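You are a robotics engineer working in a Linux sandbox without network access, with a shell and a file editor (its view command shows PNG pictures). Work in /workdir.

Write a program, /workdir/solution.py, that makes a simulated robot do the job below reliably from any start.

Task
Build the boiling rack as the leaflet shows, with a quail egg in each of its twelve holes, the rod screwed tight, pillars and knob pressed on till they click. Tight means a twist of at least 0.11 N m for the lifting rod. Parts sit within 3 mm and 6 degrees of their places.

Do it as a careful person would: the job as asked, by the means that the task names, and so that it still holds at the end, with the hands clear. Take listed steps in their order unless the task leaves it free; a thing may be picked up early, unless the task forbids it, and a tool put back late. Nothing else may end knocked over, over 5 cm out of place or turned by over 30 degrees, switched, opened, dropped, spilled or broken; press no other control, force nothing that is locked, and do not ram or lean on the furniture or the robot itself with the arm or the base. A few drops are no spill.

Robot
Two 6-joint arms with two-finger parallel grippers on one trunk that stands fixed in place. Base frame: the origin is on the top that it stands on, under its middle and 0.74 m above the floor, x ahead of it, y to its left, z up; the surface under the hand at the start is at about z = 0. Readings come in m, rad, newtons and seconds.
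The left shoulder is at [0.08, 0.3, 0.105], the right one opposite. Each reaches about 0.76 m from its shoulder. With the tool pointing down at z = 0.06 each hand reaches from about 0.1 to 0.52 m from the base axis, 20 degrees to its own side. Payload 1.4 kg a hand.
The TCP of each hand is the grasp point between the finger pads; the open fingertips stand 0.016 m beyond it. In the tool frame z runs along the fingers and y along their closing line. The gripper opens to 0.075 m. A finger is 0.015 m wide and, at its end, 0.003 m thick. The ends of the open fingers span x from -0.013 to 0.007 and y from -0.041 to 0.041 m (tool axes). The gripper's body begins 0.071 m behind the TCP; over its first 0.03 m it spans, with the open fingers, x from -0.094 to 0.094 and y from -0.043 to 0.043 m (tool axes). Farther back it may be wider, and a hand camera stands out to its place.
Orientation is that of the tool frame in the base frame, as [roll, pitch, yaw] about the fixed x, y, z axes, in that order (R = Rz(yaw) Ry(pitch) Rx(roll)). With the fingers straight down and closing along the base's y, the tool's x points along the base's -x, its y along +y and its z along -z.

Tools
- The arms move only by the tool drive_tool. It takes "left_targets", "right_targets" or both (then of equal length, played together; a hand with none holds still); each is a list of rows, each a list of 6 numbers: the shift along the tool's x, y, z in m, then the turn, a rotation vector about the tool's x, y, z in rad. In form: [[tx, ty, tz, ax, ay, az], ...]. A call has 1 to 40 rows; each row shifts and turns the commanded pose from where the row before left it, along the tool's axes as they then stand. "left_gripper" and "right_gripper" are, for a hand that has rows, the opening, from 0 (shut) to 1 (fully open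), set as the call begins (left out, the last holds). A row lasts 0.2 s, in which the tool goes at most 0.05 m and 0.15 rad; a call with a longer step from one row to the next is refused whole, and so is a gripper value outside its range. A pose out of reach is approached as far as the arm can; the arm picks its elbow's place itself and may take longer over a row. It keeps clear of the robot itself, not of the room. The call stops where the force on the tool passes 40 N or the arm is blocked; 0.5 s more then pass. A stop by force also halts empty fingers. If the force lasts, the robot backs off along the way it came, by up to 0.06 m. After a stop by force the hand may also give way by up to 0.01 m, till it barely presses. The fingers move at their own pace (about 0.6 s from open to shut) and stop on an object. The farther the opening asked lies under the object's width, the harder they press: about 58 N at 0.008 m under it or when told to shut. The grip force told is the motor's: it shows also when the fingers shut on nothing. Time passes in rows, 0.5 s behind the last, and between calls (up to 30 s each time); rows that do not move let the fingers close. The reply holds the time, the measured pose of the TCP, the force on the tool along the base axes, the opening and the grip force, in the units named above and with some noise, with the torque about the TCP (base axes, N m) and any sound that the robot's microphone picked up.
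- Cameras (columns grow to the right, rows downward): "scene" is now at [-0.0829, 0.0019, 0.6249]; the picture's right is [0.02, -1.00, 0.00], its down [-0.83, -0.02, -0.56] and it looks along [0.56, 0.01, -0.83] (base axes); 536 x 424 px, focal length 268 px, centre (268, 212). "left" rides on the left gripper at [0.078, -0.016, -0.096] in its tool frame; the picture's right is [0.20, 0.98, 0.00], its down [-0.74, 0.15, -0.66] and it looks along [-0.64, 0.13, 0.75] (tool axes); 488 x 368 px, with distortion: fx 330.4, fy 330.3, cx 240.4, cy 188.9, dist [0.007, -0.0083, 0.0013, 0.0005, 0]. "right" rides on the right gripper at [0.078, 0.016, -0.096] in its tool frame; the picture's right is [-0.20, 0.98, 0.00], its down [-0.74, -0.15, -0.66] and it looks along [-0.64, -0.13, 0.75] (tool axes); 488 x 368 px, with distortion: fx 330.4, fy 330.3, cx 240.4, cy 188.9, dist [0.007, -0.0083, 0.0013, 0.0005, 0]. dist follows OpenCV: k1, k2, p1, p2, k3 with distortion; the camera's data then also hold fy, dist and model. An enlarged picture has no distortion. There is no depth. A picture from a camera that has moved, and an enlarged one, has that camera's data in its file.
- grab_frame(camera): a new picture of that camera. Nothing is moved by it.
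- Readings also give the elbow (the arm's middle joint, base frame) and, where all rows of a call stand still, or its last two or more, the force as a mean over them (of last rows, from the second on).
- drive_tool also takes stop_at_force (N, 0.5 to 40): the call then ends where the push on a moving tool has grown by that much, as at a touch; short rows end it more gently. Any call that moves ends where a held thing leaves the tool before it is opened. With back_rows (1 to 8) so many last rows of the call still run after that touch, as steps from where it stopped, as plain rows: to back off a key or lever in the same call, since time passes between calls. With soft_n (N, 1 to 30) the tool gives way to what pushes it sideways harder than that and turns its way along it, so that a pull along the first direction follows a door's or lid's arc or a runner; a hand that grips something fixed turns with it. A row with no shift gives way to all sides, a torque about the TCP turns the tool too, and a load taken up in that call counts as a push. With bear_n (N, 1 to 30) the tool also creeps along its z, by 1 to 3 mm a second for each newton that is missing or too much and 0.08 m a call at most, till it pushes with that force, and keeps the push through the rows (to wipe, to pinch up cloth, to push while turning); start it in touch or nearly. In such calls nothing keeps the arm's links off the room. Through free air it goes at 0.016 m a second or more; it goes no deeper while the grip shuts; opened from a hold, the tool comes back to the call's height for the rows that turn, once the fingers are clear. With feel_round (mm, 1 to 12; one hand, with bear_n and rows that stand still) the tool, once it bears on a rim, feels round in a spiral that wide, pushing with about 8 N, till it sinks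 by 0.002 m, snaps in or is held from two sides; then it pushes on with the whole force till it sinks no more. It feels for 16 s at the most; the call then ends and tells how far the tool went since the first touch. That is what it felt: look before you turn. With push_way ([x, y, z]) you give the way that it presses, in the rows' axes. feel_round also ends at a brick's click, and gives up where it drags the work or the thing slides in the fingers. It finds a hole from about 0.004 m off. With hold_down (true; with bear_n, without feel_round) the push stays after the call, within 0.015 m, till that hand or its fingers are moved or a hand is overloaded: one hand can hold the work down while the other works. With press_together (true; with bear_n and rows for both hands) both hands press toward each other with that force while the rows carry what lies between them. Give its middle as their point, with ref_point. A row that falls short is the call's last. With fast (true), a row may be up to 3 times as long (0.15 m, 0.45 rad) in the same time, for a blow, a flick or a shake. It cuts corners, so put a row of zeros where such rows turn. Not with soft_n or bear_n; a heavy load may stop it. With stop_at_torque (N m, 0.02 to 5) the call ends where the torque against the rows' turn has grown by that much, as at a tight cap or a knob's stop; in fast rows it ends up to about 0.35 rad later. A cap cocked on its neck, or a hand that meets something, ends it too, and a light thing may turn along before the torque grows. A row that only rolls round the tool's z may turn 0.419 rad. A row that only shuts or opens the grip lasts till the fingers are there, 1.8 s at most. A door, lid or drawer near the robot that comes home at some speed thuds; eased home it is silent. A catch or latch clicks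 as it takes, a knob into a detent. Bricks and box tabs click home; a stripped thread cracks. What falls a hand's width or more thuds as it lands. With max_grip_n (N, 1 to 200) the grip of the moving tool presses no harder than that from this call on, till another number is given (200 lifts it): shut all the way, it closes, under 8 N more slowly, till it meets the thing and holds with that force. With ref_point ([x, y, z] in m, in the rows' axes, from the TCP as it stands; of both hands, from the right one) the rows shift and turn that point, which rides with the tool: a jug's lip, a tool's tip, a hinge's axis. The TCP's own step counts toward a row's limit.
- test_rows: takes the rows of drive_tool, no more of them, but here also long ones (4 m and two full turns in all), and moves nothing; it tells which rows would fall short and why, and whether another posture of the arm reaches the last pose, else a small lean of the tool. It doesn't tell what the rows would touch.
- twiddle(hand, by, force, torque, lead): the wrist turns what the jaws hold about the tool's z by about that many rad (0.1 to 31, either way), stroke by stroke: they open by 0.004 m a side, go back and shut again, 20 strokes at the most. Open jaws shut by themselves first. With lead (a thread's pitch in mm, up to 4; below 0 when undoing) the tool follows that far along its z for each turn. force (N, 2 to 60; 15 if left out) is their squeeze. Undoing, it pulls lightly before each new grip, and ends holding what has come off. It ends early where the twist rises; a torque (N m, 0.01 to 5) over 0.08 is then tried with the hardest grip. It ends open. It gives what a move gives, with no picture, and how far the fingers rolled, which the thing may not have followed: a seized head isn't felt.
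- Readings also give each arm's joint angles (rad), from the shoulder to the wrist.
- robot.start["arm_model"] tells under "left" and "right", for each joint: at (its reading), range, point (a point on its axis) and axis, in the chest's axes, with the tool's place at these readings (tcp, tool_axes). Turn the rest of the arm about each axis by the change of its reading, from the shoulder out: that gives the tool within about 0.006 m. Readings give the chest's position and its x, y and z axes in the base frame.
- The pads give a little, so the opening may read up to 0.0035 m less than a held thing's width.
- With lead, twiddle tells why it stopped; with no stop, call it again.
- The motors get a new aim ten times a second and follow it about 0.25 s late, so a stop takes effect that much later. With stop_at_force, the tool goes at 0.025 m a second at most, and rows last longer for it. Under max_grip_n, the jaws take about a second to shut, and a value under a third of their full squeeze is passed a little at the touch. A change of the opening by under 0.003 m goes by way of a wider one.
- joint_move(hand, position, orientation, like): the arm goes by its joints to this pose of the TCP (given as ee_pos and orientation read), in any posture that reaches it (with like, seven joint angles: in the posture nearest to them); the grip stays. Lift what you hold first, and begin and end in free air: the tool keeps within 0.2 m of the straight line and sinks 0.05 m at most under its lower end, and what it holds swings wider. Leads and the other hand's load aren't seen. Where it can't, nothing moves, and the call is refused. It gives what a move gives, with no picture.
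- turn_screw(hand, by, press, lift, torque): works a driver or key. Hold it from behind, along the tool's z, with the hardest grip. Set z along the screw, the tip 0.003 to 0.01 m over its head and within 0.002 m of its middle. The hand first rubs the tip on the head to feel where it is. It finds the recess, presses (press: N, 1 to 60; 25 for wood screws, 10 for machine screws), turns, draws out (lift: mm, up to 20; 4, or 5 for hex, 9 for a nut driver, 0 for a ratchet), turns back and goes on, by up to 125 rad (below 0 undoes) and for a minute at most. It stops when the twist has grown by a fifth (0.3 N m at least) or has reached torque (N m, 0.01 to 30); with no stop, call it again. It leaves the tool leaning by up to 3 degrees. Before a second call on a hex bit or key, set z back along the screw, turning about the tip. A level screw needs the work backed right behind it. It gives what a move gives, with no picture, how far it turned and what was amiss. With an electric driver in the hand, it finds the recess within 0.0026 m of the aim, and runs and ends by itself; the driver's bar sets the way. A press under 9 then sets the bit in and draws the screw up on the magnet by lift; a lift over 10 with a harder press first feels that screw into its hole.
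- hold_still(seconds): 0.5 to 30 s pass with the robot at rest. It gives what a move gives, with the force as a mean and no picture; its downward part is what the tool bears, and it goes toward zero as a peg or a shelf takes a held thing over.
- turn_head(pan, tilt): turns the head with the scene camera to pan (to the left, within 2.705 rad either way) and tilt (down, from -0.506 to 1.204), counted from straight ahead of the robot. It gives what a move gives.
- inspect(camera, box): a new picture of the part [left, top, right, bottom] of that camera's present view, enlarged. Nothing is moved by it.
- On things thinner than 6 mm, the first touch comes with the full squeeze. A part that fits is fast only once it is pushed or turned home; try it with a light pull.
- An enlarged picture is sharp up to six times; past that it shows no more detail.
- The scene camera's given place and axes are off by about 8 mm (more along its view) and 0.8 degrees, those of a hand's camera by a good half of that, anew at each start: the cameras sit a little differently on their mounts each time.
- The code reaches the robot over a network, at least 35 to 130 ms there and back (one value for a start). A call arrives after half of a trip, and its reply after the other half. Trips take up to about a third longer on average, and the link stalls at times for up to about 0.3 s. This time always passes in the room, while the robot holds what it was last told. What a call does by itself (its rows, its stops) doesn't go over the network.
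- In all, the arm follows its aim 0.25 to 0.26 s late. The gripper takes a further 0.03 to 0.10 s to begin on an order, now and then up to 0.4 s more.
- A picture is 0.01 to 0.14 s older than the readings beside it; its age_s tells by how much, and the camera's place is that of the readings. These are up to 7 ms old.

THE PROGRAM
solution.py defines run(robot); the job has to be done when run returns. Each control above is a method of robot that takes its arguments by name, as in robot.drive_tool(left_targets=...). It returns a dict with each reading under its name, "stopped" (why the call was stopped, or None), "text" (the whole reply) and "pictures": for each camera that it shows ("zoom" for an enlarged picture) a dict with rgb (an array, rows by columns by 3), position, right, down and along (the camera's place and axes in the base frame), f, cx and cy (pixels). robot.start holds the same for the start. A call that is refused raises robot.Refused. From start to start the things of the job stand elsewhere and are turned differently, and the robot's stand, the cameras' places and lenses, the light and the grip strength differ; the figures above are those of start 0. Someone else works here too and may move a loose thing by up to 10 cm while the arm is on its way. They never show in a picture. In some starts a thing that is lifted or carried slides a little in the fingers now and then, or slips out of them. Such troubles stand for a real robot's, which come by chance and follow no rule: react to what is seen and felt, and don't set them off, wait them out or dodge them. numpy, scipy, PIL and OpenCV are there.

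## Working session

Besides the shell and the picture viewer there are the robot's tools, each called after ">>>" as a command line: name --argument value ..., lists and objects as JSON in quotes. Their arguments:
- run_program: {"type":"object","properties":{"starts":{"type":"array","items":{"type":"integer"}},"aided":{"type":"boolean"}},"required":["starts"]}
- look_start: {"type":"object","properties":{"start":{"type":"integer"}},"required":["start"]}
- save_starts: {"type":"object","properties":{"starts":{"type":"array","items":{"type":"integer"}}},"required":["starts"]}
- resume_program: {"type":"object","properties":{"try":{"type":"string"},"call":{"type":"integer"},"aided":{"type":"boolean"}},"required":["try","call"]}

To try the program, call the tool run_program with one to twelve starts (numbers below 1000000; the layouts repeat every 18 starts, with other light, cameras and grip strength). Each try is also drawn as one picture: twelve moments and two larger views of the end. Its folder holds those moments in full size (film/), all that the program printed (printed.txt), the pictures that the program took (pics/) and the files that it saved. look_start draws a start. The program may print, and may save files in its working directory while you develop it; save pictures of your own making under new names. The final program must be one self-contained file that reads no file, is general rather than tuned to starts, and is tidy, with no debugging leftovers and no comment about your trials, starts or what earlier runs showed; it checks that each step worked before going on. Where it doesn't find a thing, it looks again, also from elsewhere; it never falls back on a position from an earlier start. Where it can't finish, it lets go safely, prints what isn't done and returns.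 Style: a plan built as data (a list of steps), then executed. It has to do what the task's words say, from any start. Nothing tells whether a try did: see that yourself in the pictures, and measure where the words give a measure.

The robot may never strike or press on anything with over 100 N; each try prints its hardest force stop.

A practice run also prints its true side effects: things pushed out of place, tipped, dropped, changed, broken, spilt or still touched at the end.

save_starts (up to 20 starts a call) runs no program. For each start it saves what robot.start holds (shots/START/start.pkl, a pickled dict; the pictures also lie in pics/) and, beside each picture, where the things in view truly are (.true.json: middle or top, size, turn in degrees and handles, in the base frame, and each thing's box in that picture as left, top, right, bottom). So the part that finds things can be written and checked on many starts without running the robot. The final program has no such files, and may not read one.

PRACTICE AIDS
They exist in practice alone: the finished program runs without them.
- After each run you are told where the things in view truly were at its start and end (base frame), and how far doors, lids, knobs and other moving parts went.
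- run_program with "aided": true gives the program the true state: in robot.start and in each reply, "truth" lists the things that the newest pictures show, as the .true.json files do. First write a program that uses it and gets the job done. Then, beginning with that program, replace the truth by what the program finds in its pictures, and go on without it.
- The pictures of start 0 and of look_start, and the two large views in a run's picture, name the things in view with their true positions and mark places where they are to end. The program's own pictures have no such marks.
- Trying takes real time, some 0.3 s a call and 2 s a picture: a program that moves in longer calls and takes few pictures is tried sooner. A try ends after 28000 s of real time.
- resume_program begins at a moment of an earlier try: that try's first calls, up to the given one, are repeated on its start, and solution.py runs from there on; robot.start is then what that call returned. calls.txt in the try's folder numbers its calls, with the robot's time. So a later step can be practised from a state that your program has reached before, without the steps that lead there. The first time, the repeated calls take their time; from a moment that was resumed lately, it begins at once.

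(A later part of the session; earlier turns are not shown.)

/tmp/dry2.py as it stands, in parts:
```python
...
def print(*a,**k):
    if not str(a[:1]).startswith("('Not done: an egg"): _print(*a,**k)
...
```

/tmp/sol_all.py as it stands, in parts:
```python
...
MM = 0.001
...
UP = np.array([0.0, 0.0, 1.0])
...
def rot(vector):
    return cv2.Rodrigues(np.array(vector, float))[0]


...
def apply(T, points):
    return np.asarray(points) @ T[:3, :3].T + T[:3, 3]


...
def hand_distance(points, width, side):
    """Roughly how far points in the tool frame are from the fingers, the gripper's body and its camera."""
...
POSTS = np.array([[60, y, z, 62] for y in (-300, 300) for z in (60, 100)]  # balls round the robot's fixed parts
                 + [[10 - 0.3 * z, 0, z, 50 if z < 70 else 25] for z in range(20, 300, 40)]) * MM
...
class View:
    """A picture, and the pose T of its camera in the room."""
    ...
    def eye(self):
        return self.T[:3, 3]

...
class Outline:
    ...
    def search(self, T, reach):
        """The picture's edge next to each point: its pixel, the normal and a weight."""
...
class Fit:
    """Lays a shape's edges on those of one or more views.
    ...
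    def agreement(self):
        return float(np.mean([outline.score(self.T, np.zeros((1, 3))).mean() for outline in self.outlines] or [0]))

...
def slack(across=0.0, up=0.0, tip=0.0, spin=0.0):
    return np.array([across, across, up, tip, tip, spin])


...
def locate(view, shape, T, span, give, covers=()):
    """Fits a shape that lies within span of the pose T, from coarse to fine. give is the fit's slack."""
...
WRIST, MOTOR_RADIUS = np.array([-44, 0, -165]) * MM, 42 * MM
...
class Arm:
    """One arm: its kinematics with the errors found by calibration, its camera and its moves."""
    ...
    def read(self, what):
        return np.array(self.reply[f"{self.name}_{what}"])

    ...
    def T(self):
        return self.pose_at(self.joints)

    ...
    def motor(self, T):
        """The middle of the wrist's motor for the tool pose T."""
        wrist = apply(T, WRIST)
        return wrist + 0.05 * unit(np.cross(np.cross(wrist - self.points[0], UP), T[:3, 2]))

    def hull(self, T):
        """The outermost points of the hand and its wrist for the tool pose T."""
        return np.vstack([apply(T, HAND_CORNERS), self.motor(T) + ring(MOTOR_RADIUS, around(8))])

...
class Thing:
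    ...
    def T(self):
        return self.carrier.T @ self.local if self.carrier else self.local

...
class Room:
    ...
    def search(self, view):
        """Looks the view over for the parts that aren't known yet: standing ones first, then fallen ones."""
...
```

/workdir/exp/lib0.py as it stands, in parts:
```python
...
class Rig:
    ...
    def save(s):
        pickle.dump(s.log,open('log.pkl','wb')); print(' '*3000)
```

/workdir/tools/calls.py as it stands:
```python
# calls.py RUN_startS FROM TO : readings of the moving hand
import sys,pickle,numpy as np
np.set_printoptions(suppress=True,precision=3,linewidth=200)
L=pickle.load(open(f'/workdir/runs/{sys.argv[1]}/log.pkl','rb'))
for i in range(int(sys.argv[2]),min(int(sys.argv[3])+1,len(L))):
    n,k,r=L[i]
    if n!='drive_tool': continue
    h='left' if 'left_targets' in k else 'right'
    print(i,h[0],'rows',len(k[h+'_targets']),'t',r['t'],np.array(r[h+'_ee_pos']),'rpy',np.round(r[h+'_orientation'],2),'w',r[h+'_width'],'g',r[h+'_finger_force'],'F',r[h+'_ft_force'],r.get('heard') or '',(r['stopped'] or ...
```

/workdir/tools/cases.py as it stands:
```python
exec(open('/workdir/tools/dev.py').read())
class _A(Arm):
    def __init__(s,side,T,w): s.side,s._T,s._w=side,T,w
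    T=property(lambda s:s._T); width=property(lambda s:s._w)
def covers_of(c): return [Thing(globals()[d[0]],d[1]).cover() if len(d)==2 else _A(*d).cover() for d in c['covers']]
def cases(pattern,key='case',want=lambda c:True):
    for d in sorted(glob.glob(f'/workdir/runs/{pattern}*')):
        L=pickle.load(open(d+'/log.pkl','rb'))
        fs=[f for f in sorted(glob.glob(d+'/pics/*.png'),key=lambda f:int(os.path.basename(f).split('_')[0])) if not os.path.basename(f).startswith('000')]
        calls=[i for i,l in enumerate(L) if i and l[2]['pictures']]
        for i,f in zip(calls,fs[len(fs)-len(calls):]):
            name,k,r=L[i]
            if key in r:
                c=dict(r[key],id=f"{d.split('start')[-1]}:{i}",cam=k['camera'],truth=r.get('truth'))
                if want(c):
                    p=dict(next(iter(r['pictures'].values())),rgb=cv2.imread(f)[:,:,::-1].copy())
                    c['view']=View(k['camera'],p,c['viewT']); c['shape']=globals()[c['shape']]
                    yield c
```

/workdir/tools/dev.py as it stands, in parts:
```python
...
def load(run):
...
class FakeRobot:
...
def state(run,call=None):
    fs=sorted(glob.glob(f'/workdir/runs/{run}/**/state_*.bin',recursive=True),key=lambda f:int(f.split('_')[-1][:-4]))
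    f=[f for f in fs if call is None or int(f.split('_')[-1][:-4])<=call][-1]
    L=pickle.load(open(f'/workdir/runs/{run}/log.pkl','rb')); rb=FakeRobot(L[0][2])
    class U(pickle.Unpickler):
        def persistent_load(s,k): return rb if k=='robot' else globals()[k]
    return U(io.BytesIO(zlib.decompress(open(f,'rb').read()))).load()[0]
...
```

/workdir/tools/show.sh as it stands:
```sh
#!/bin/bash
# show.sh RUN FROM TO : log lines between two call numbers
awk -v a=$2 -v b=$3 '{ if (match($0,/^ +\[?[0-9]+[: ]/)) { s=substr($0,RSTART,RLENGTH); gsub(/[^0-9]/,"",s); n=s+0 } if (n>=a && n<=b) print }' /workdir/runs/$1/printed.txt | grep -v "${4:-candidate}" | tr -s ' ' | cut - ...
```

View /tmp/m.png

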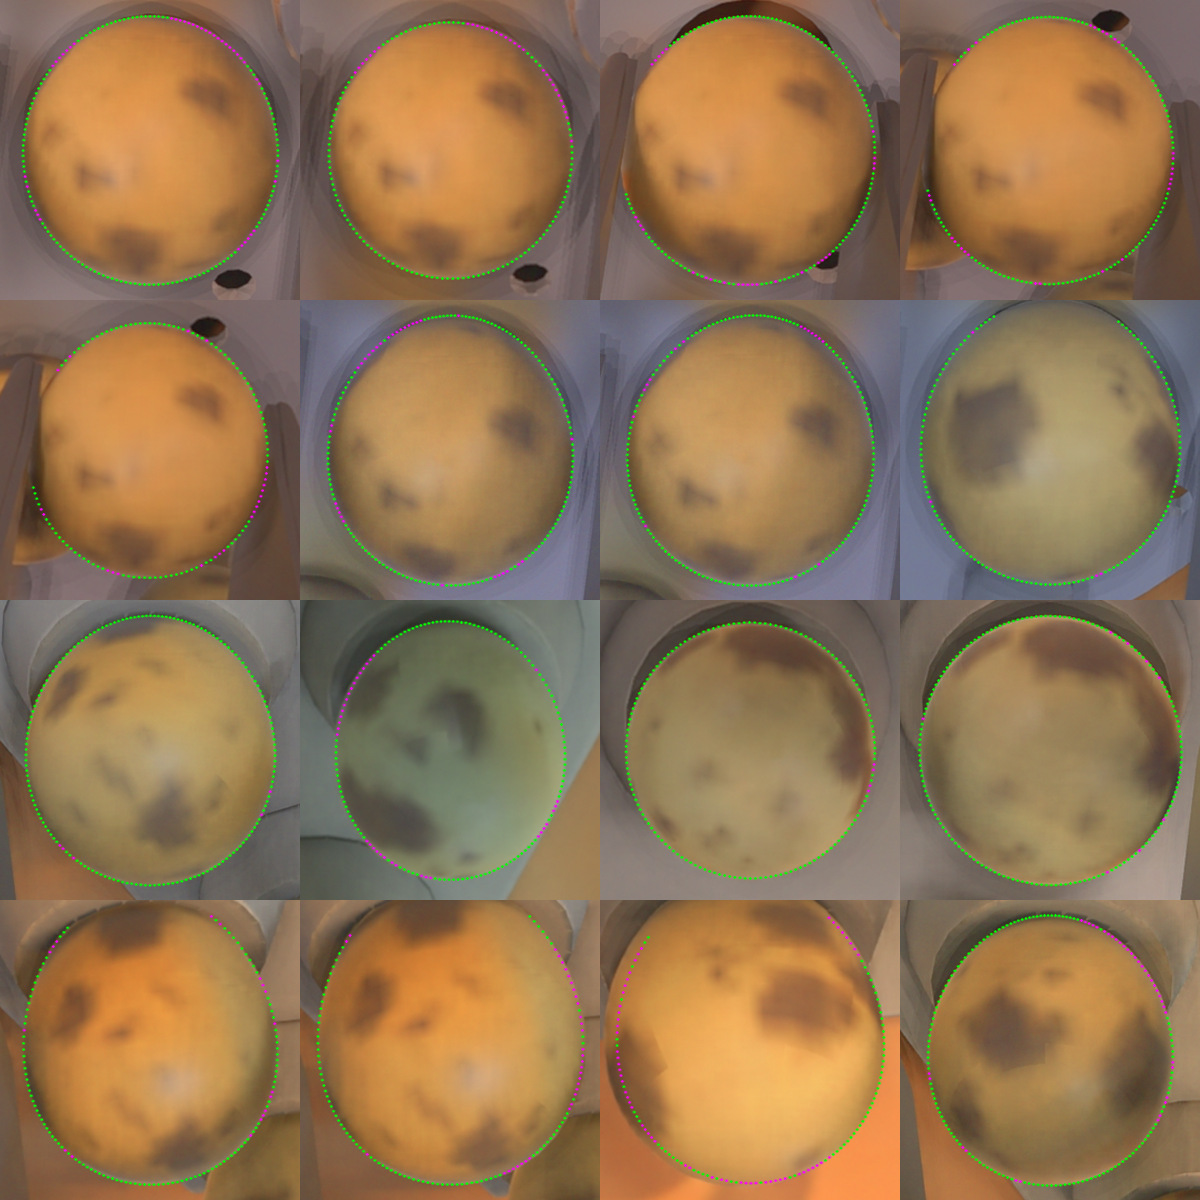

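```bash
cd /workdir; export OMP_NUM_THREADS=1; cat > /tmp/eg3.py <<'E'
exec(open('/workdir/tools/cases.py').read())
def tinted(view,keep=0.5):
    rgb=view.rgb.astype(np.float32)+10
    grey=rgb.mean(-1,keepdims=True)
    out=110*(rgb/grey)**2*(grey/np.median(grey))**keep
    return View(view.camera,{**view.picture,'rgb':out},view.T)
out=[]
for c in cases(sys.argv[1],'case',lambda c:c['shape'] in sys.argv[2].split(',') and c['cam']!='scene'):
    cv=covers_of(c); v=tinted(c['view']); S=c['shape']
    f=locate(v,S,c['T'],c['span'],c['give'],cv)
    fix=lambda view,T:Fit([view],S,T,slack(.01*MM,.01*MM),cv,0.5*MM)
    old=fix(c['view'],c['fitT'])
    b=Fit([c['view']],S,f.T,c['give'],cv,0.5*MM)
    mid=lambda T:apply(T,UP*S.height*0.6)
    out.append((c['id'],old.share,old.agreement(),f.share,f.agreement(),b.share,b.agreement(),norm(mid(c['fitT'])-mid(f.T))/MM,norm(mid(b.T)-mid(f.T))/MM,(mid(f.T)-mid(c['fitT']))@c['view'].T[:3,2]/MM,c['span']/MM))
pickle.dump(out,open(f'/tmp/eg3_{sys.argv[1]}_{sys.argv[2]}.pkl','wb'))
a=np.array([o[1:] for o in out]); print(len(a)); print(np.percentile(a,[0,1,3,10,50,90,99,100],axis=0).round(2))
for o in out:
    if o[7]>1.5: print(o[0],np.array(o[1:]).round(2))
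E
timeout 570 python3 /tmp/eg3.py 025 EGG > /tmp/o1.txt & timeout 570 python3 /tmp/eg3.py 023 EGG > /tmp/o2.txt; wait; cat /tmp/o1.txt /tmp/o2.txt
```

```text
1010
[[ 0.4   0.23  0.52  0.22  0.5   0.27  0.    0.   -5.97  4.  ]
 [ 0.56  0.41  0.66  0.4   0.63  0.47  0.    0.   -2.42  4.  ]
 [ 0.64  0.48  0.72  0.44  0.67  0.5   0.01  0.01 -1.24  4.  ]
 [ 0.71  0.53  0.77  0.47  0.73  0.53  0.01  0.01 -0.42  4.  ]
 [ 0.85  0.59  0.89  0.53  0.85  0.59  0.06  0.06 -0.01  4.  ]
 [ 0.95  0.64  0.97  0.58  0.95  0.64  0.61  0.2   0.13 14.  ]
 [ 0.99  0.69  1.    0.63  0.99  0.69  2.82  0.69  0.83 14.  ]
 [ 1.    0.7   1.    0.64  1.    0.7   6.34  1.36  6.31 24.  ]]
108:332 [0.55 0.5  0.8  0.54 0.83 0.61 6.34 0.06 6.31 4.  ]
108:408 [ 0.62  0.39  0.75  0.46  0.82  0.51  6.07  0.62 -5.97 14.  ]
109:828 [ 0.75  0.59  0.81  0.55  0.77  0.61  1.66  0.03 -1.62 14.  ]
110:212 [ 0.74  0.54  0.97  0.59  0.85  0.57  1.65  0.19 -1.56 14.  ]
110:323 [ 0.57  0.4   0.81  0.45  0.86  0.55  2.85  0.05 -2.82  4.  ]
110:327 [ 0.61  0.41  0.75  0.44  0.72  0.55  2.43  0.09 -2.42  4.  ]
110:329 [ 0.6   0.4   0.89  0.5   0.88  0.59  3.57  0.05 -3.54  4.  ]
111:781 [ 0.44  0.35  0.98  0.53  0.97  0.58  3.34  0.03 -3.21  4.  ]
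113:315 [ 0.53  0.33  0.78  0.45  0.76  0.5   5.03  0.05 -4.73 14.  ]
113:362 [ 0.69  0.55  0.95  0.55  0.81  0.58  2.13  0.09 -2.05 14.  ]
113:872 [ 0.78  0.51  0.82  0.48  0.75  0.54  1.61  0.02 -1.6   4.  ]
113:876 [ 0.69  0.54  0.77  0.5   0.73  0.57  3.11  0.11 -3.01 14.  ]
116:751 [ 0.61  0.5   0.97  0.59  0.9   0.63  5.59  0.32 -5.43 14.  ]
116:753 [ 0.62  0.61  0.95  0.64  0.94  0.69  2.24  0.15 -2.23  4.  ]
119:732 [ 0.44  0.23  0.88  0.48  0.87  0.56  2.97  0.05 -2.78  4.  ]
119:733 [ 0.57  0.44  0.87  0.45  0.9   0.5   5.3   0.01 -5.23 14.  ]
119:735 [ 0.47  0.32  0.59  0.34  0.71  0.5   2.54  1.36 -2.42  4.  ]
119:818 [ 0.64  0.41  0.89  0.52  0.87  0.59  5.86  0.03 -5.59 14.  ]
119:903 [ 0.73  0.55  0.73  0.5   0.65  0.56  1.84  0.07 -1.81  4.  ]
119:929 [ 0.67  0.52  0.76  0.47  0.65  0.54  1.97  0.15 -1.96  4.  ]
122:211 [ 0.81  0.57  0.8   0.48  0.78  0.54  2.15  0.15 -2.11 14.  ]
122:750 [ 0.85  0.53  0.77  0.52  0.83  0.58  2.46  0.4   2.39 14.  ]
124:498 [ 0.69  0.56  1.    0.58  1.    0.65  2.58  0.07  2.52 14.  ]
124:1002 [ 0.62  0.42  0.85  0.43  0.58  0.42  1.88  0.07 -1.83  4.  ]
125:213 [ 0.75  0.54  0.88  0.47  0.81  0.54  1.5   0.15 -1.48  4.  ]
125:689 [ 0.62  0.48  0.64  0.37  0.65  0.48  1.52  0.13 -1.5   4.  ]
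1024
[[ 0.39  0.11  0.23  0.1   0.35  0.12  0.    0.   -4.16  4.  ]
 [ 0.61  0.41  0.59  0.38  0.61  0.45  0.    0.   -1.65  4.  ]
 [ 0.65  0.48  0.69  0.45  0.67  0.49  0.01  0.01 -1.16  4.  ]
 [ 0.73  0.53  0.78  0.48  0.75  0.53  0.01  0.01 -0.41  4.  ]
 [ 0.86  0.6   0.9   0.54  0.86  0.6   0.05  0.05 -0.01  4.  ]
 [ 0.96  0.65  0.98  0.59  0.96  0.65  0.58  0.18  0.1  14.  ]
 [ 1.    0.7   1.    0.63  1.    0.7   1.82  0.48  1.17 14.  ]
 [ 1.    0.73  1.    0.66  1.    0.73  9.6   1.02  9.06 14.  ]]
58:691 [ 0.67  0.48  0.78  0.5   0.77  0.52  1.69  0.1  -1.69  4.  ]
62:279 [ 0.66  0.46  0.97  0.52  0.93  0.56  3.88  0.04 -3.62 14.  ]
74:233 [0.7  0.54 0.86 0.48 0.79 0.57 2.44 0.13 2.41 4.  ]
77:858 [ 0.69  0.52  0.77  0.47  0.74  0.52  2.55  0.02 -2.51  4.  ]
83:288 [0.65 0.59 0.57 0.37 0.59 0.48 1.62 0.46 1.61 4.  ]
83:773 [0.44 0.19 0.35 0.2  0.45 0.25 1.8  0.14 1.74 4.  ]
83:780 [ 0.61  0.38  0.54  0.33  0.57  0.42  9.6   0.1   9.06 14.  ]
83:794 [0.52 0.41 0.57 0.4  0.68 0.45 2.79 0.16 2.75 4.  ]
83:836 [ 0.6   0.36  0.6   0.37  0.65  0.4   1.79  0.11 -1.77  4.  ]
83:837 [ 0.65  0.4   0.45  0.37  0.52  0.41  3.67  0.23 -3.64 14.  ]
87:264 [ 0.77  0.57  0.82  0.48  0.81  0.54  1.65  0.44 -1.64  4.  ]
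87:624 [ 0.71  0.56  0.8   0.55  0.79  0.58  2.65  0.18 -2.54 14.  ]
88:787 [ 0.72  0.62  0.81  0.58  0.79  0.64  1.67  0.05 -1.65  4.  ]
88:791 [ 0.67  0.59  0.8   0.55  0.75  0.61  1.78  0.04 -1.76  4.  ]
89:219 [ 0.63  0.53  0.7   0.48  0.65  0.51  1.96  0.44 -1.95  4.  ]
89:285 [0.7  0.49 0.93 0.57 0.92 0.63 1.82 0.   1.79 4.  ]
89:780 [ 0.62  0.44  0.84  0.53  0.89  0.58  3.56  0.81 -3.54  4.  ]
89:782 [ 0.58  0.41  0.82  0.53  0.78  0.55  4.16  0.18 -4.16  4.  ]
```

```bash
cd /workdir; export OMP_NUM_THREADS=1; timeout 570 python3 /tmp/eg3.py 025 PILLAR,KNOB,ROD > /tmp/o1.txt & timeout 570 python3 /tmp/eg3.py 023 PILLAR,KNOB,ROD > /tmp/o2.txt; wait; cat /tmp/o1.txt /tmp/o2.txt
```

```text
(no output)
```

```bash
cd /workdir; tools/show.sh 025_start124 195 400 "candidate|line up|head sees|REFOUND" 170 | awk '!/plan pillar/ || ++c[$1]<=1' | cut -c1-170 | head -70
```

```text
 195: candidate pillar 0.0 -153.132 [379.47 -39.03 -0. ] score 0.501 share 0.89 153 agree 0.476 across 1.309
 196: candidate pillar 0.0 78.233 [393.72 -54.35 -0. ] score 0.322 share 0.52 89 agree 0.211 across 0.512
 197: candidate pillar 0.0 -38.848 [288.33 668.39 -0. ] score 0.253 share 0.391 70 agree 0.142 across 0.375
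 198: candidate pillar 0.0 -124.855 [ 598.28 -246.31 -0. ] score 0.253 share 0.537 22 agree 0.394 across 0.431
 199: candidate pillar 0.0 -107.252 [ 613.88 -251.65 -0. ] score 0.242 share 0.35 35 agree 0.202 across 0.306
 200: candidate pillar 0.0 131.496 [446.52 476.79 -0. ] score 0.231 share 0.503 79 agree 0.184 across 0.486
 201: candidate pillar 0.0 65.259 [599.75 174.89 -0. ] score 0.229 share 0.222 32 agree 0.141 across 0.237
 202: candidate pillar 0.0 110.152 [648.22 183.4 0. ] score 0.229 share 0.238 34 agree 0.149 across 0.188
 203: candidate pillar 0.0 -67.344 [564.1 166.2 0. ] score 0.226 share 0.243 36 agree 0.135 across 0.283
 204: candidate pillar 0.0 -171.831 [582.3 171.52 -0. ] score 0.223 share 0.222 32 agree 0.102 across 0.223
 205: candidate pillar 90.0 -175.236 [440.3 -55.03 7. ] score 0.334 share 0.902 148 agree 0.534 across 1.228
 205: plan pillar [ 0.41 -0.06 0.01] inf
 207: see pillar share 0.768 238 agree 0.419 off [ 0.21 -3.18 -0.17 -0. 0. -0. ] pinch [ 1.86 -0.74 65.04]
 209: see pillar share 0.683 271 agree 0.426 off [-0.52 -1.65 0.68 -0. -0. -0. ] pinch [-2.69 -1.79 8.86]
 209: pick error [-1.69 -1.79 -3.64] turned 0.0
 211: see pillar share 0.677 274 agree 0.427 off [ 0.36 0.62 -0.51 -0. -0. 0. ] pinch [ 0.47 -0.64 15.2 ]
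 211: pick error [ 1.47 -0.64 2.7 ] turned 0.277
 213: see pillar share 0.723 298 agree 0.49 off [-1.87 1.44 1.96 -0. -0. -0. ] pinch [-1.21 0.17 6.04]
 213: pick error [-0.21 0.17 -6.46] turned 0.53
 215: see pillar share 0.713 283 agree 0.452 off [ 2.11 -1.47 -1.68 0. -0. -0. ] pinch [-3.08 1.06 11.94]
 215: pick error [-2.08 1.06 -0.56] turned 0.517
 217: see pillar share 0.754 309 agree 0.462 off [-0.22 1.07 0.68 -0. -0. 0. ] pinch [-0.16 -0.28 12.97]
 217: pick error [ 0.84 -0.28 0.47] turned 0.383
 218: gripped 12.7 54.0
 220: see pillar share 0.845 272 agree 0.494 off [-0.95 -0.13 1.17 -0.64 0.14 0. ] pinch [ 0.61 -0.27 11.73]
 222: see pillar share 0.872 285 agree 0.508 off [-0.07 0.11 0.23 -0.04 -0.06 0. ] pinch [ 0.75 -0.34 11.49]
 223: line up [ 2.07 -2.98] air 18.126 turn [-1.09 -0.49 0. ]
 225: line up [ 0.9 -0.1] air 4.715 turn [-0.05 -0.12 0. ]
 227: line up [-0.03 0.26] air 3.165 turn [ 0.11 -0.02 0. ]
 229: set in [-0.14 0.65 -4.17] turn [-0.27 -0.15 0. ] lag -0.407 slop 3.666
 230: press [-0.1 0. 0. ] 1.552
 [231 drive_tool] heard: snap
 231: press [-1. 1.4 0.7] 3.856
 232: PRESSED True
 234: MOUNTED pillar None
 234: plan pillar [ 0.41 -0.06 0.01] inf
 236: see pillar share 0.815 238 agree 0.551 off [ 0.19 -0.59 1.96 -0. 0. 0.51] pinch [32.75 4.46 54.12]
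 238: see pillar share 0.872 340 agree 0.569 off [-0.49 -0.16 0.54 -0. 0. 0.04] pinch [ 0.16 1.37 14.2 ]
 238: pick error [1.16 1.37 1.7 ] turned 0.0
 240: see pillar share 0.864 337 agree 0.555 off [-0.07 -0.26 -0.18 -0. 0. -0.11] pinch [ 0.06 1.4 14.35]
 240: pick error [1.06 1.4 1.85] turned 0.114
 242: see pillar share 0.866 336 agree 0.556 off [ 0.1 0.02 -0.41 -0. 0. -0.02] pinch [-0.04 1.39 14.41]
 242: pick error [0.96 1.39 1.91] turned 0.16
 244: see pillar share 0.858 333 agree 0.544 off [ 0.14 0.05 0.37 -0. 0. 0.05] pinch [ 0.38 1.96 13.89]
 244: pick error [1.38 1.96 1.39] turned 0.471
 246: see pillar share 0.874 339 agree 0.565 off [-0.05 0.2 -0.27 -0. 0. -0.01] pinch [ 0.3 1.94 13.94]
 246: pick error [1.3 1.94 1.44] turned 0.576
 248: see pillar share 0.874 339 agree 0.55 off [-0.07 0.53 -0.85 -0. 0. -0.02] pinch [ 0.19 1.95 14.14]
 248: pick error [1.19 1.95 1.64] turned 0.864
 250: see pillar share 0.807 318 agree 0.496 off [-1.85 -0.61 0.62 0. -0. -0.09] pinch [ 1.46 1.84 12.9 ]
 250: pick error [2.46 1.84 0.4 ] turned 1.195
 252: see pillar share 0.866 336 agree 0.541 off [ 1.39 -0.33 0.07 -0. 0. -0.01] pinch [ 0.35 1.88 14.18]
 252: pick error [1.35 1.88 1.68] turned 1.6
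 254: see pillar share 0.886 343 agree 0.552 off [ 0.43 -0.04 0.03 -0. 0. 0.02] pinch [ 0.22 1.88 14.26]
 254: pick error [1.22 1.88 1.76] turned 1.843
 256: see pillar share 0.85 329 agree 0.564 off [ 0.17 0.95 -0.49 -0. 0. 0.05] pinch [ 0.13 1.83 14.49]
 256: pick error [1.13 1.83 1.99] turned 2.147
 258: see pillar share 0.866 335 agree 0.554 off [ 0. -0.01 -0.02 -0. 0. 0. ] pinch [ 0.24 1.78 14.55]
 258: pick error [1.24 1.78 2.05] turned 2.594
 259: gripped 12.5 54.4
 261: see pillar share 0.872 218 agree 0.539 off [ 1.78 2.77 -0.46 -0.04 0.36 -0.89] pinch [-1.38 -0.24 15.32]
 [262 drive_tool] left hand out of reach, approached as far as the arm can: row 22 (row 22: the arm would meet the robot's body; short by 0.003 m and 0.07 rad)
Trouble in the step 'press the three pillars onto the base': the left arm was stopped on its way
 270: REFOUND base [ 0.26 2.21 0. 0. 0. -0. ]
 274: REFOUND upper tier [-0.19 -0.09 0. 0. 0. -0.02]
 288: candidate egg 0.0 -172.842 [ 360.28 -232.59 5.7 ] score 0.565 share 0.96 48 agree 0.547 across 1.602
 289: candidate egg 0.0 -144.111 [243.13 195.99 5.7 ] score 0.546 share 0.848 56 agree 0.57 across 1.438
 290: candidate egg 0.0 134.226 [ 358.73 -182.48 5.7 ] score 0.542 share 0.922 47 agree 0.592 across 1.61
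 291: candidate egg 0.0 -143.167 [255.37 244.38 5.7 ] score 0.524 share 0.845 49 agree 0.564 across 1.39
 292: candidate egg 0.0 164.438 [ 310.15 -233.98 5.7 ] score 0.523 share 0.926 50 agree 0.545 across 1.584
```

```bash
cd /workdir; export OMP_NUM_THREADS=1; (nohup python3 /tmp/eg3.py 025 PILLAR,KNOB > /tmp/o1.txt 2>&1 &) ; cat tools/show.sh; f() { awk -v a=$2 -v b=$3 '{n=$1; gsub(/[^0-9]/,"",n); if(n!="" && ($1 ~ /:$/ || $1 ~ /^\[/)) c=n+0; if(c>=a && c<=b) print}' runs/$1/printed.txt | grep -Ev "$4" | sed 's/  */ /g' | cut -c1-${5:-150}; }; f 025_start124 100 150 "candidate|line up|head sees|REFOUND|plan.*inf|sight" | tail -16; echo ....; f 025_start124 234 234 "inf"; f 025_start124 300 385 "candidate|head sees|REFOUND|plan.*inf|pick error" | awk '!/plan pillar/ || ++c[$1]<=0' | tail -34; python3 tools/calls.py 025_start124 366 374
```

```text
#!/bin/bash
# show.sh RUN FROM TO : log lines between two call numbers
awk -v a=$2 -v b=$3 '{ if (match($0,/^ +\[?[0-9]+[: ]/)) { s=substr($0,RSTART,RLENGTH); gsub(/[^0-9]/,"",s); n=s+0 } if (n>=a && n<=b) print }' /workdir/runs/$1/printed.txt | grep -v "${4:-candidate}" | tr -s ' ' | cut -c1-${5:-175}
 137: plan pillar [ 0.28 -0.4 0.03] 2.525 right [0. 0.] [0.14 0.05 0.01]
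 137: plan pillar [ 0.41 -0.06 0.01] 3.109 right [180. -90.] [ 0.28 -0.1 0.01]
 137: plan pillar [ 0.41 -0.06 0.01] 38.283 left [180. -42.] [0.15 0.12 0. ]
 137: plan pillar [0.15 0.12 0.03] 0.994 left [255. 0.] [0.14 0.05 0.01]
 137: plan pillar [ 0.41 -0.06 0.01] 3.742 right [180. -90.] [0.15 0.12 0.01]
 137: plan pillar [ 0.38 -0.04 0.03] 1.771 left [315. 6.] [0.14 0.05 0.01]
 140: see pillar share 0.771 239 agree 0.476 off [-0.44 -1.23 3. -0. 0. -0. ] pinch [ 6.23 -1.93 62.11]
 142: see pillar share 0.683 274 agree 0.47 off [ 1.38 -2.45 -2.02 -0. 0. 0. ] pinch [-4.64 -0.78 10.82]
 142: pick error [-3.64 -0.78 -1.68] turned 0.0
 144: see pillar share 0.689 283 agree 0.445 off [-2.17 0.27 0.56 -0. 0. 0. ] pinch [ 2.9 -0.23 17.59]
 144: pick error [ 3.9 -0.23 5.09] turned 0.747
 146: see pillar share 0.726 292 agree 0.486 off [ 0.03 0.38 1.07 -0. 0. 0. ] pinch [-3.09 -0.18 5.89]
 146: pick error [-2.09 -0.18 -6.61] turned 0.131
 148: see pillar share 0.674 271 agree 0.454 off [-0.39 0.07 0.17 -0. 0. -0. ] pinch [-0.72 -0.24 12.82]
 148: pick error [ 0.28 -0.24 0.32] turned 0.342
 149: gripped 12.3 53.9
....
 234: MOUNTED pillar None
 234: plan pillar [ 0.41 -0.06 0.01] 5.209 left [180. -48.] [0.15 0.12 0. ]
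 234: plan pillar [0.15 0.12 0.03] 1.225 left [255. 0.] [ 0.14 -0.07 0.01]
 234: plan pillar [ 0.41 -0.06 0.01] 2.478 left [180. -75.] [0.15 0.12 0.01]
 234: plan pillar [ 0.41 -0.06 0.01] 5.722 left [180. -48.] [ 0.25 -0.12 0. ]
 234: plan pillar [ 0.25 -0.12 0.03] 1.007 right [45. 0.] [ 0.14 -0.07 0.01]
 234: plan pillar [ 0.41 -0.06 0.01] 2.245 right [180. -90.] [ 0.25 -0.12 0.01]
 234: plan pillar [ 0.41 -0.06 0.01] 5.209 left [180. -48.] [0.15 0.12 0. ]
 234: plan pillar [0.15 0.12 0.03] 1.225 left [255. 0.] [ 0.14 -0.07 0.01]
 234: plan pillar [ 0.41 -0.06 0.01] 2.478 left [180. -75.] [0.15 0.12 0.01]
Trouble in the step 'press the three pillars onto the base': the pillar can't be brought to its place as it is held
 305: see pillar share 0.886 226 agree 0.403 off [-0.24 -0.46 0.05 0. 0.01 -0.58] pinch [-1.22 -0.32 15.09]
 359: see pillar share 0.94 140 agree 0.654 off [-1.41 -1.54 1.76 0. -0. 0.33] pinch [45.54 0.45 55.98]
 361: see pillar share 0.864 336 agree 0.617 off [-0.53 -0.98 -0.11 -0. 0. -0.2 ] pinch [ 5.23 -1.92 16.51]
 363: see pillar share 0.866 335 agree 0.574 off [ 0.21 0.04 0.61 -0. 0. 0.01] pinch [ 4.13 1.53 16.56]
 365: see pillar share 0.869 337 agree 0.526 off [ 0.53 0.57 -0.16 -0. 0. 0.05] pinch [ 0.56 0.33 14.11]
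 366: gripped 12.6 53.7
 368: see pillar share 0.657 163 agree 0.413 off [ 4.42 0.61 -0.65 0.05 -0.66 0.02] pinch [-2. 0.58 17.9 ]
 370: see pillar share 0.83 229 agree 0.466 off [-0.82 1.54 3.84 0.45 -0.1 -0. ] pinch [ 0.06 -0.42 14.45]
 [371 drive_tool] stops so far: 1, the hardest at 49 N | stopped in row 6 (left hand): the force on the tool passed its limit at 49 N (the readings ar
 [372 drive_tool] stops so far: 1, the hardest at 49 N
 [373 drive_tool] stops so far: 1, the hardest at 49 N
 [374 drive_tool] stops so far: 1, the hardest at 49 N
 376: wider 0.401 0.297 [-25.07 -5.18 62.43 -0. 0. -0. ]
 376: see pillar share 0.348 98 agree 0.054 off [ 4.73 -0.53 -26.09 -0. -0. -0. ] pinch [-0.13 6.91 82.02]
Trouble in the step 'press the three pillars onto the base': the pillar isn't where it should be
 [377 drive_tool] stops so far: 1, the hardest at 49 N
 [378 drive_tool] stops so far: 1, the hardest at 49 N
 [379 drive_tool] stops so far: 1, the hardest at 49 N
 [380 drive_tool] stops so far: 1, the hardest at 49 N
366 l rows 4 t 512.5 [ 0.384 -0.052  0.032] rpy [-3.08  0.83 -3.02] w 0.0126 g 53.7 F [0.2, 0.7, -0.3]  
367 l rows 3 t 513.6 [ 0.384 -0.051  0.048] rpy [-3.09  0.82 -3.03] w 0.0126 g 54.1 F [0.5, -3.3, -1.8]  
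369 l rows 33 t 522.1 [0.109 0.131 0.094] rpy [ 3.04 -0.85 -0.21] w 0.0126 g 53.7 F [-5.0, -1.0, 13.8]  
371 l rows 7 t 524.3 [0.107 0.127 0.096] rpy [-3.1  -0.88 -0.36] w 0.0126 g 53.5 F [-1.1, -0.5, 6.4]  stopped in row 6 (left hand): the force 
372 l rows 3 t 525.7 [0.105 0.122 0.097] rpy [ 3.12 -0.89 -0.32] w 0.0302 g 0.0 F [-2.0, -2.7, 6.8]  
373 l rows 5 t 527.3 [0.106 0.123 0.128] rpy [ 3.08 -0.88 -0.28] w 0.0304 g 0.2 F [1.1, -0.2, -1.2]  
374 l rows 13 t 530.9 [0.134 0.13  0.093] rpy [3.07 0.05 1.28] w 0.0457 g 0.2 F [0.6, -1.2, 0.3]  
```

```bash
cd /workdir; export OMP_NUM_THREADS=1; cat > /tmp/body.py <<'E'
import pickle,glob,numpy as np,re
exec(open('/workdir/tools/dev.py').read())
np.set_printoptions(suppress=True,precision=2,linewidth=200)
rows=[]
for d in sorted(glob.glob('/workdir/runs/0[12][0-9]_*')):
    if int(d.split('/')[3][:3])<21 or not os.path.exists(d+'/log.pkl'): continue
    L=pickle.load(open(d+'/log.pkl','rb')); rb=FakeRobot(L[0][2]); arms={h:Arm(rb,h) for h in('left','right')}; last=-9
    for i,(n,k,r,*_) in enumerate(L):
        if n!='drive_tool': continue
        h='left' if 'left_targets' in k else 'right'; arm=arms[h]; arm.reply=r
        ev=bool(re.search("robot's body|passed its limit",r.get('text','') or str(r)))
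        q=arm.joints
        if q[2]<2.1 and not ev: continue
        T=arm.T; w=apply(T,WRIST); sh=arm.points[0]
        gaps=hand_distance(apply(inv(T),POSTS[:,:3]),arm.width,arm.side)-POSTS[:,3]
        loc=apply(inv(T),sh*[1,1,0]+[0,0,.1])
        rows.append((ev,norm((w-sh)[:2])/MM,w[2]/MM,gaps.min()/MM,*(loc*[1,arm.side,1]/MM),arm.width/MM,*q))
        if ev and i>last+4: print(d[-11:],i,h[0],(T[:3,3]/MM).round(),np.array(rows[-1][1:8]).round(),q,(r['stopped'] or '')[-60:-35])
        if ev: last=i
np.save('/tmp/body.npy',np.array(rows))
E
python3 /tmp/body.py
```

```text
24_start103 573 r [ 113. -117.   75.] [ 129.  185.   16.  -92. -133. -104.   57.] [ 2.05 -0.56  2.65  0.98  2.18 -1.6 ] 
24_start103 636 r [ 133. -112.   53.] [ 154.  168.   28.  -44. -162. -121.   57.] [ 1.88 -0.39  2.64  0.8   2.15 -1.38] 
24_start103 697 r [ 141. -120.   55.] [ 154.  172.   24.  -41. -163. -115.   57.] [ 1.83 -0.4   2.62  0.84  2.13 -1.35] 
24_start103 801 r [ 126. -133.   52.] [ 178.  164.   23.  -21. -167.  -79.   57.] [ 1.94 -0.16  2.51  1.02  2.13 -1.1 ] he robot's body); the com
24_start103 862 r [ 130. -137.   37.] [ 179.  149.   17.   -3. -165.  -91.   57.] [ 1.9  -0.12  2.54  0.94  2.12 -1.05] 
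24_start107 1724 r [ 103. -103.   69.] [ 154.  179.   30.  -97. -151.  -99.   57.] [ 2.07 -0.38  2.58  0.96  2.18 -1.61] 
024_start90 688 l [ 88. 127.  78.] [ 137.  180.   13.  -77. -134.  -87.   57.] [ 2.29 -0.42  2.6   1.1   2.22 -1.35] 
024_start90 1095 l [169. 288.  69.] [ 146.  224.   12.   41. -102.  -27.   39.] [ 0.59 -0.45  2.43  1.26  1.7  -0.74] 
024_start96 175 r [340.  44.  68.] [ 458.  238.  210.  430.   37. -108.   12.] [0.88 0.71 1.06 1.19 1.57 0.08]  after the stop); the com
024_start99 255 r [ 175. -195.   59.] [ 218.  127.   32.   27. -156.  -28.   12.] [ 1.54  0.26  2.33  1.28  2.16 -0.57] 
25_start109 288 r [ 100. -143.   31.] [162. 182.  50. -11. 157. -79.  30.] [ 1.82 -0.28  2.51  1.12  2.29  1.85] 
25_start116 215 l [148.  70.  70.] [ 151.  209.   26.  134.   40. -205.   12.] [ 1.32 -0.72  2.71  0.3   1.79  0.18] 
25_start119 770 l [193. 126.  41.] [ 150.  196.   24.  117.   75. -179.   37.] [ 1.01 -0.66  2.7   0.45  1.8   0.42] 
25_start124 262 l [145. 106. 137.] [ 217.  248.   38.  118. -172.  -51.   12.] [ 1.78 -0.19  2.17  1.19  2.3  -0.36] 
25_start124 371 l [108. 127.  95.] [ 159.  167.   40.  -64. -148.  -79.   13.] [ 2.25 -0.18  2.53  1.21  2.37 -1.06] he robot's body); the com
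25_start125 780 r [ 177. -246.   88.] [134. 259.  23.  23. 126. -15.  61.] [ 0.43 -0.56  2.35  1.32  1.82  1.36] he robot's body); the com
```

```bash
cd /workdir; export OMP_NUM_THREADS=1; cat > /tmp/body2.py <<'E'
import pickle,glob,numpy as np,re
exec(open('/workdir/tools/dev.py').read())
np.set_printoptions(suppress=True,precision=2,linewidth=200)
def pts(self,q):
    R, t, axes, points = np.eye(3), np.zeros(3), np.empty((6, 3)), np.empty((6, 3))
    for i, (axis, point) in enumerate(zip(self.axes, self.points)):
        axes[i], points[i] = R @ axis, R @ point + t
        R = R @ rot(axis * (q[i] - self.home[i]))
        t = points[i] - R @ point
    return points
rows=[]
for d in sorted(glob.glob('/workdir/runs/0[12][0-9]_*')):
    if int(d.split('/')[3][:3])<21 or not os.path.exists(d+'/log.pkl'): continue
    L=pickle.load(open(d+'/log.pkl','rb')); rb=FakeRobot(L[0][2]); arms={h:Arm(rb,h) for h in('left','right')}; last=-9
    for i,(n,k,r,*_) in enumerate(L):
        if n!='drive_tool': continue
        h='left' if 'left_targets' in k else 'right'; arm=arms[h]; arm.reply=r
        ev=bool(re.search("robot's body",r.get('text','') or str(r)))
        q=arm.joints
        if q[2]<2.0 and not ev: continue
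        T=arm.T; P=pts(arm,q)
        bones=np.vstack([np.linspace(P[0]*[1,1,0]+[0,0,.05],P[1],2)[:1],np.linspace(P[1],P[2],7),np.linspace(P[2],P[3],5)[1:4]])
        g=hand_distance(apply(inv(T),bones),arm.width,arm.side)/MM
        rows.append((ev,g[:8].min(),g[8:].min(),g[0],g[1],g[2:8].min()))
        if ev and i>last+4: print(d[-11:],i,h[0],g.round(),q)
        if ev: last=i
print(pts(arm,arm.home))
R=np.array(rows); print(np.percentile(R[R[:,0]==0],[0,.5,1,2,5,10,20],axis=0).round()); print(len(R))
E
python3 /tmp/body2.py; cat /tmp/o1.txt
```

```text
24_start103 573 r [ 79.  66.  96. 115. 137. 164. 197. 234. 172. 112.  57.] [ 2.05 -0.56  2.65  0.98  2.18 -1.6 ]
24_start103 636 r [114.  99. 112. 126. 145. 172. 205. 242. 180. 120.  64.] [ 1.88 -0.39  2.64  0.8   2.15 -1.38]
24_start103 697 r [114.  97. 113. 127. 145. 172. 204. 240. 178. 118.  62.] [ 1.83 -0.4   2.62  0.84  2.13 -1.35]
24_start103 801 r [117.  91. 108. 130. 146. 166. 191. 223. 170. 110.  55.] [ 1.94 -0.16  2.51  1.02  2.13 -1.1 ]
24_start103 862 r [112.  93. 111. 128. 142. 163. 192. 225. 173. 114.  58.] [ 1.9  -0.12  2.54  0.94  2.12 -1.05]
24_start107 1724 r [ 92.  79. 111. 127. 145. 169. 200. 235. 173. 113.  58.] [ 2.07 -0.38  2.58  0.96  2.18 -1.61]
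024_start90 688 l [ 80.  60.  90. 112. 136. 162. 193. 228. 166. 107.  52.] [ 2.29 -0.42  2.6   1.1   2.22 -1.35]
024_start90 1095 l [ 85.  52.  66.  74.  90. 119. 153. 190. 147.  96.  46.] [ 0.59 -0.45  2.43  1.26  1.7  -0.74]
024_start99 255 r [129. 100.  99.  86.  85. 102. 129. 162. 116.  93.  44.] [ 1.54  0.26  2.33  1.28  2.16 -0.57]
25_start109 288 r [114.  93. 107. 125. 145. 168. 195. 228. 166. 107.  52.] [ 1.82 -0.28  2.51  1.12  2.29  1.85]
25_start116 215 l [ 99.  69. 106. 137. 161. 193. 228. 266. 204. 144.  86.] [ 1.32 -0.72  2.71  0.3   1.79  0.18]
25_start119 770 l [ 97.  69. 102. 131. 155. 186. 221. 259. 198. 137.  81.] [ 1.01 -0.66  2.7   0.45  1.8   0.42]
25_start124 262 l [185. 130. 103.  88.  88. 105. 133. 167. 123.  95.  49.] [ 1.78 -0.19  2.17  1.19  2.3  -0.36]
25_start124 371 l [103.  84.  94. 110. 131. 144. 166. 193. 142. 102.  49.] [ 2.25 -0.18  2.53  1.21  2.37 -1.06]
25_start125 780 r [ 98.  63.  71.  97. 132. 167. 190. 216. 154.  94.  42.] [ 0.43 -0.56  2.35  1.32  1.82  1.36]
[[ 0.06 -0.3   0.06]
 [ 0.08 -0.3   0.11]
 [ 0.2  -0.3   0.34]
 [ 0.45 -0.3   0.36]
 [ 0.48 -0.3   0.29]
 [ 0.44 -0.3   0.25]]
[[  0.  43.  33.  75.  43.  43.]
 [  0.  48.  42.  79.  54.  49.]
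 [  0.  52.  43.  85.  55.  54.]
 [  0.  55.  46.  90.  58.  59.]
 [  0.  61.  50.  99.  63.  66.]
 [  0.  67.  53. 107.  70.  73.]
 [  0.  75.  56. 119.  80.  82.]]
5107
```

```bash
cd /workdir; grep "\[371" runs/025_start124/printed.txt; grep "\[780" runs/025_start125/printed.txt; python3 - <<'E'
exec(open('/workdir/tools/dev.py').read())
L=pickle.load(open('/workdir/runs/025_start124/log.pkl','rb')); room=state('025_start124',369); arm=room.arms[0]
print(arm.limits.T)
for i in (369,371,372,373):
    arm.reply=L[i][2]; print(i,arm.joints,arm.T[:3,3],arm.read('torque'),arm.motor(arm.T))
print(arm.hull(arm.T)[:18].T)
E
python3 tools/pic.py 3 0.9 025 124:370 124:375 124:376
```

```text
   [371 drive_tool] stops so far: 1, the hardest at 49 N | stopped in row 6 (left hand): the force on the tool passed its limit at 49 N (the readings are from after the stop) (hand on the robot's body); the commanded pose is now the measured one
   [780 drive_tool] stops so far: 1 | stopped in row 8 (right hand): the arm was blocked (arm near the robot's body); the commanded pose is now the measured one
[[-2.583 -1.536  0.55  -1.536  0.035 -2.059]
 [ 3.019  2.059  3.054  1.536  3.107  2.059]]
369 [ 2.251 -0.22   2.545  1.18   2.365 -0.991] [0.135 0.127 0.089] [0.77 1.43 0.21] [-0.035  0.121  0.155]
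371 [ 2.255 -0.18   2.531  1.206  2.372 -1.056] [0.134 0.123 0.091] [0.42 0.6  0.04] [-0.038  0.119  0.15 ]
372 [ 2.255 -0.187  2.527  1.18   2.393 -1.052] [0.131 0.118 0.092] [0.37 0.57 0.18] [-0.04   0.117  0.153]
373 [ 2.255 -0.267  2.447  1.328  2.396 -1.037] [0.133 0.119 0.123] [-0.07  0.   -0.04] [-0.038  0.118  0.185]
[[ 0.155  0.104  0.045  0.02   0.103 -0.034  0.091  0.138  0.126  0.141  0.084  0.019 -0.006  0.077 -0.048  0.077  0.118  0.109]
 [ 0.139  0.164  0.193  0.199  0.174  0.193  0.155  0.152  0.149  0.091  0.097  0.106  0.113  0.088  0.145  0.107  0.084  0.092]
 [ 0.118  0.108  0.087  0.118  0.173  0.175  0.227  0.26   0.282  0.117  0.107  0.085  0.117  0.171  0.174  0.226  0.259  0.281]]
```

View /tmp/m.png

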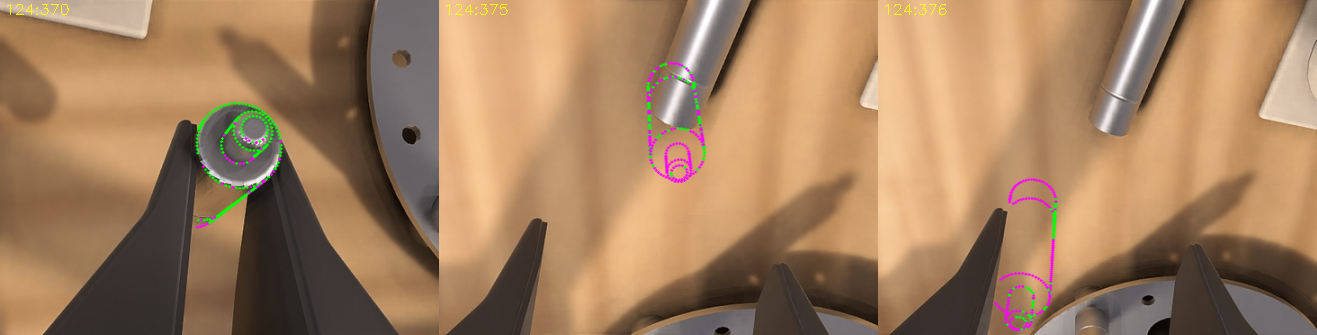

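```bash
cd /workdir; export OMP_NUM_THREADS=1; cat > /tmp/body3.py <<'E'
import pickle,glob,numpy as np,re
exec(open('/workdir/tools/dev.py').read())
np.set_printoptions(suppress=True,precision=2,linewidth=200)
rows=[]
bars=[np.array([[x,y,z] for y in range(-240,241,20)])*MM for x,z in [(0,105),(0,60),(-30,105),(20,80)]]
for d in sorted(glob.glob('/workdir/runs/0[12][0-9]_*')):
    if int(d.split('/')[3][:3])<21 or not os.path.exists(d+'/log.pkl'): continue
    L=pickle.load(open(d+'/log.pkl','rb')); rb=FakeRobot(L[0][2]); arms={h:Arm(rb,h) for h in('left','right')}; last=-9
    for i,(n,k,r,*_) in enumerate(L):
        if n!='drive_tool': continue
        h='left' if 'left_targets' in k else 'right'; arm=arms[h]; arm.reply=r
        ev=bool(re.search("robot's body",r.get('text','') or str(r)))
        q=arm.joints
        if q[0]<1.2 and not ev: continue
        T=arm.T
        g=np.array([[hand_distance(apply(inv(T),b),arm.width,arm.side).min(),norm(b-arm.motor(T),axis=1).min()-MOTOR_RADIUS] for b in bars]).ravel()/MM
        rows.append((ev,*g,d[-11:],i))
        if ev and i>last+4: print(d[-11:],i,h[0],g.round(),q)
        if ev: last=i
ok=sorted([r for r in rows if not r[0]],key=lambda r:min(r[1:3]))
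seen=set()
for r in ok[:150]:
    if (r[-2],r[-1]//20) not in seen: print(r[-2:],np.array(r[1:-2]).round()); seen.add((r[-2],r[-1]//20))
E
python3 /tmp/body3.py | head -45; cat /tmp/o1.txt
```

```text
24_start103 573 r [ -9.  45.  13.  89.   7.  42. -10.  74.] [ 2.05 -0.56  2.65  0.98  2.18 -1.6 ]
24_start103 636 r [  4.  26.   9.  70.  30.  31. -13.  53.] [ 1.88 -0.39  2.64  0.8   2.15 -1.38]
24_start103 697 r [13. 30. 17. 75. 39. 39. -5. 55.] [ 1.83 -0.4   2.62  0.84  2.13 -1.35]
24_start103 801 r [ -9.  11.   3.  53.  16.   7. -13.  42.] [ 1.94 -0.16  2.51  1.02  2.13 -1.1 ]
24_start103 862 r [-12.  -6.  -3.  38.  12.  -5.  -3.  25.] [ 1.9  -0.12  2.54  0.94  2.12 -1.05]
24_start107 1724 r [ -9.  40.   1.  82.   8.  32. -10.  71.] [ 2.07 -0.38  2.58  0.96  2.18 -1.61]
024_start90 688 l [-14.  50.   8.  87.  -0.  33.  -9.  82.] [ 2.29 -0.42  2.6   1.1   2.22 -1.35]
024_start90 1095 l [131. 208. 147. 231. 160. 235. 120. 204.] [ 0.59 -0.45  2.43  1.26  1.7  -0.74]
024_start99 255 r [25. 27. 53. 34. 49. 56. 26.  8.] [ 1.54  0.26  2.33  1.28  2.16 -0.57]
25_start109 288 r [-11.  26.  15.  71.   2.  36.  14.  51.] [ 1.82 -0.28  2.51  1.12  2.29  1.85]
25_start116 215 l [ 45. 135.  41. 173.  74. 154.  21. 146.] [ 1.32 -0.72  2.71  0.3   1.79  0.18]
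25_start119 770 l [ 51. 160.  47. 190.  81. 185.  27. 162.] [ 1.01 -0.66  2.7   0.45  1.8   0.42]
25_start124 262 l [ 42. 100.  79. 145.  64. 104.  54. 125.] [ 1.78 -0.19  2.17  1.19  2.3  -0.36]
25_start124 371 l [-7. 38. -2. 68.  0. 15. -6. 69.] [ 2.25 -0.18  2.53  1.21  2.37 -1.06]
25_start125 780 r [120. 233. 145. 261. 147. 258. 117. 232.] [ 0.43 -0.56  2.35  1.32  1.82  1.36]
('024_start90', 791) [-26.  -8.  -1.  33.  -2. -12. -18.  24.]
('024_start90', 689) [-14.  49.   8.  86.   0.  32.  -9.  81.]
('023_start82', 779) [-14.  77.  19. 118.   1.  95.  -4.  92.]
('24_start103', 864) [-12.  -6.  -3.  37.  12.  -5.  -3.  25.]
('25_start109', 290) [-10.  16.   7.  60.  11.  27.   6.  40.]
('24_start103', 575) [ -9.  45.  13.  89.   7.  42. -10.  75.]
('25_start124', 372) [ -9.  41.   1.  72.  -0.  18. -11.  72.]
('24_start103', 803) [ -9.  11.   3.  53.  16.   7. -13.  42.]
('24_start107', 1726) [ -9.  40.   1.  82.   8.  32. -10.  71.]
('021_start46', 817) [ -9.  92.  15. 136.  21. 103.  -5. 114.]
('25_start118', 732) [ -8. 111.  11. 155.  19. 121.   3. 132.]
('25_start118', 740) [ -8.  74.   7. 117.  11.  87.  -8.  93.]
('25_start109', 301) [-7. 33. 13. 77. -2. 41. 18. 58.]
('024_start90', 672) [ -2.  70.  36. 111.  24.  88.   4.  86.]
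('023_start82', 780) [ -0.  98.  34. 140.   8. 113.   4. 115.]
('24_start103', 638) [  4.  26.   9.  70.  30.  31. -13.  53.]
('25_start116', 166) [  8. 131.  50. 171.  31. 148.  27. 144.]
('023_start83', 258) [ 10. 148.  48. 178.  36. 173.  23. 150.]
('023_start83', 260) [ 10. 149.  48. 178.  36. 174.  23. 150.]
('25_start124', 101) [ 11. 135.  55. 178.  18. 146.  37. 155.]
('24_start103', 699) [13. 30. 17. 75. 39. 39. -5. 55.]
('023_start83', 802) [ 14.  64.  16. 104.  42.  83.   3.  79.]
('024_start97', 93) [ 14. 139.  59. 182.  22. 149.  44. 159.]
('24_start103', 700) [ 16.  58.  26. 103.  39.  65.   7.  83.]
('024_start88', 60) [ 16. 129.  46. 174.  18. 130.  18. 156.]
('023_start88', 60) [ 17. 130.  46. 175.  19. 131.  18. 157.]
('023_start88', 59) [ 17. 130.  47. 175.  20. 131.  19. 157.]
('023_start82', 54) [ 19. 145.  64. 188.  32. 157.  45. 163.]
('25_start118', 54) [ 19. 145.  64. 188.  33. 158.  45. 163.]
('25_start111', 94) [ 20. 156.  61. 197.  42. 172.  38. 171.]
```

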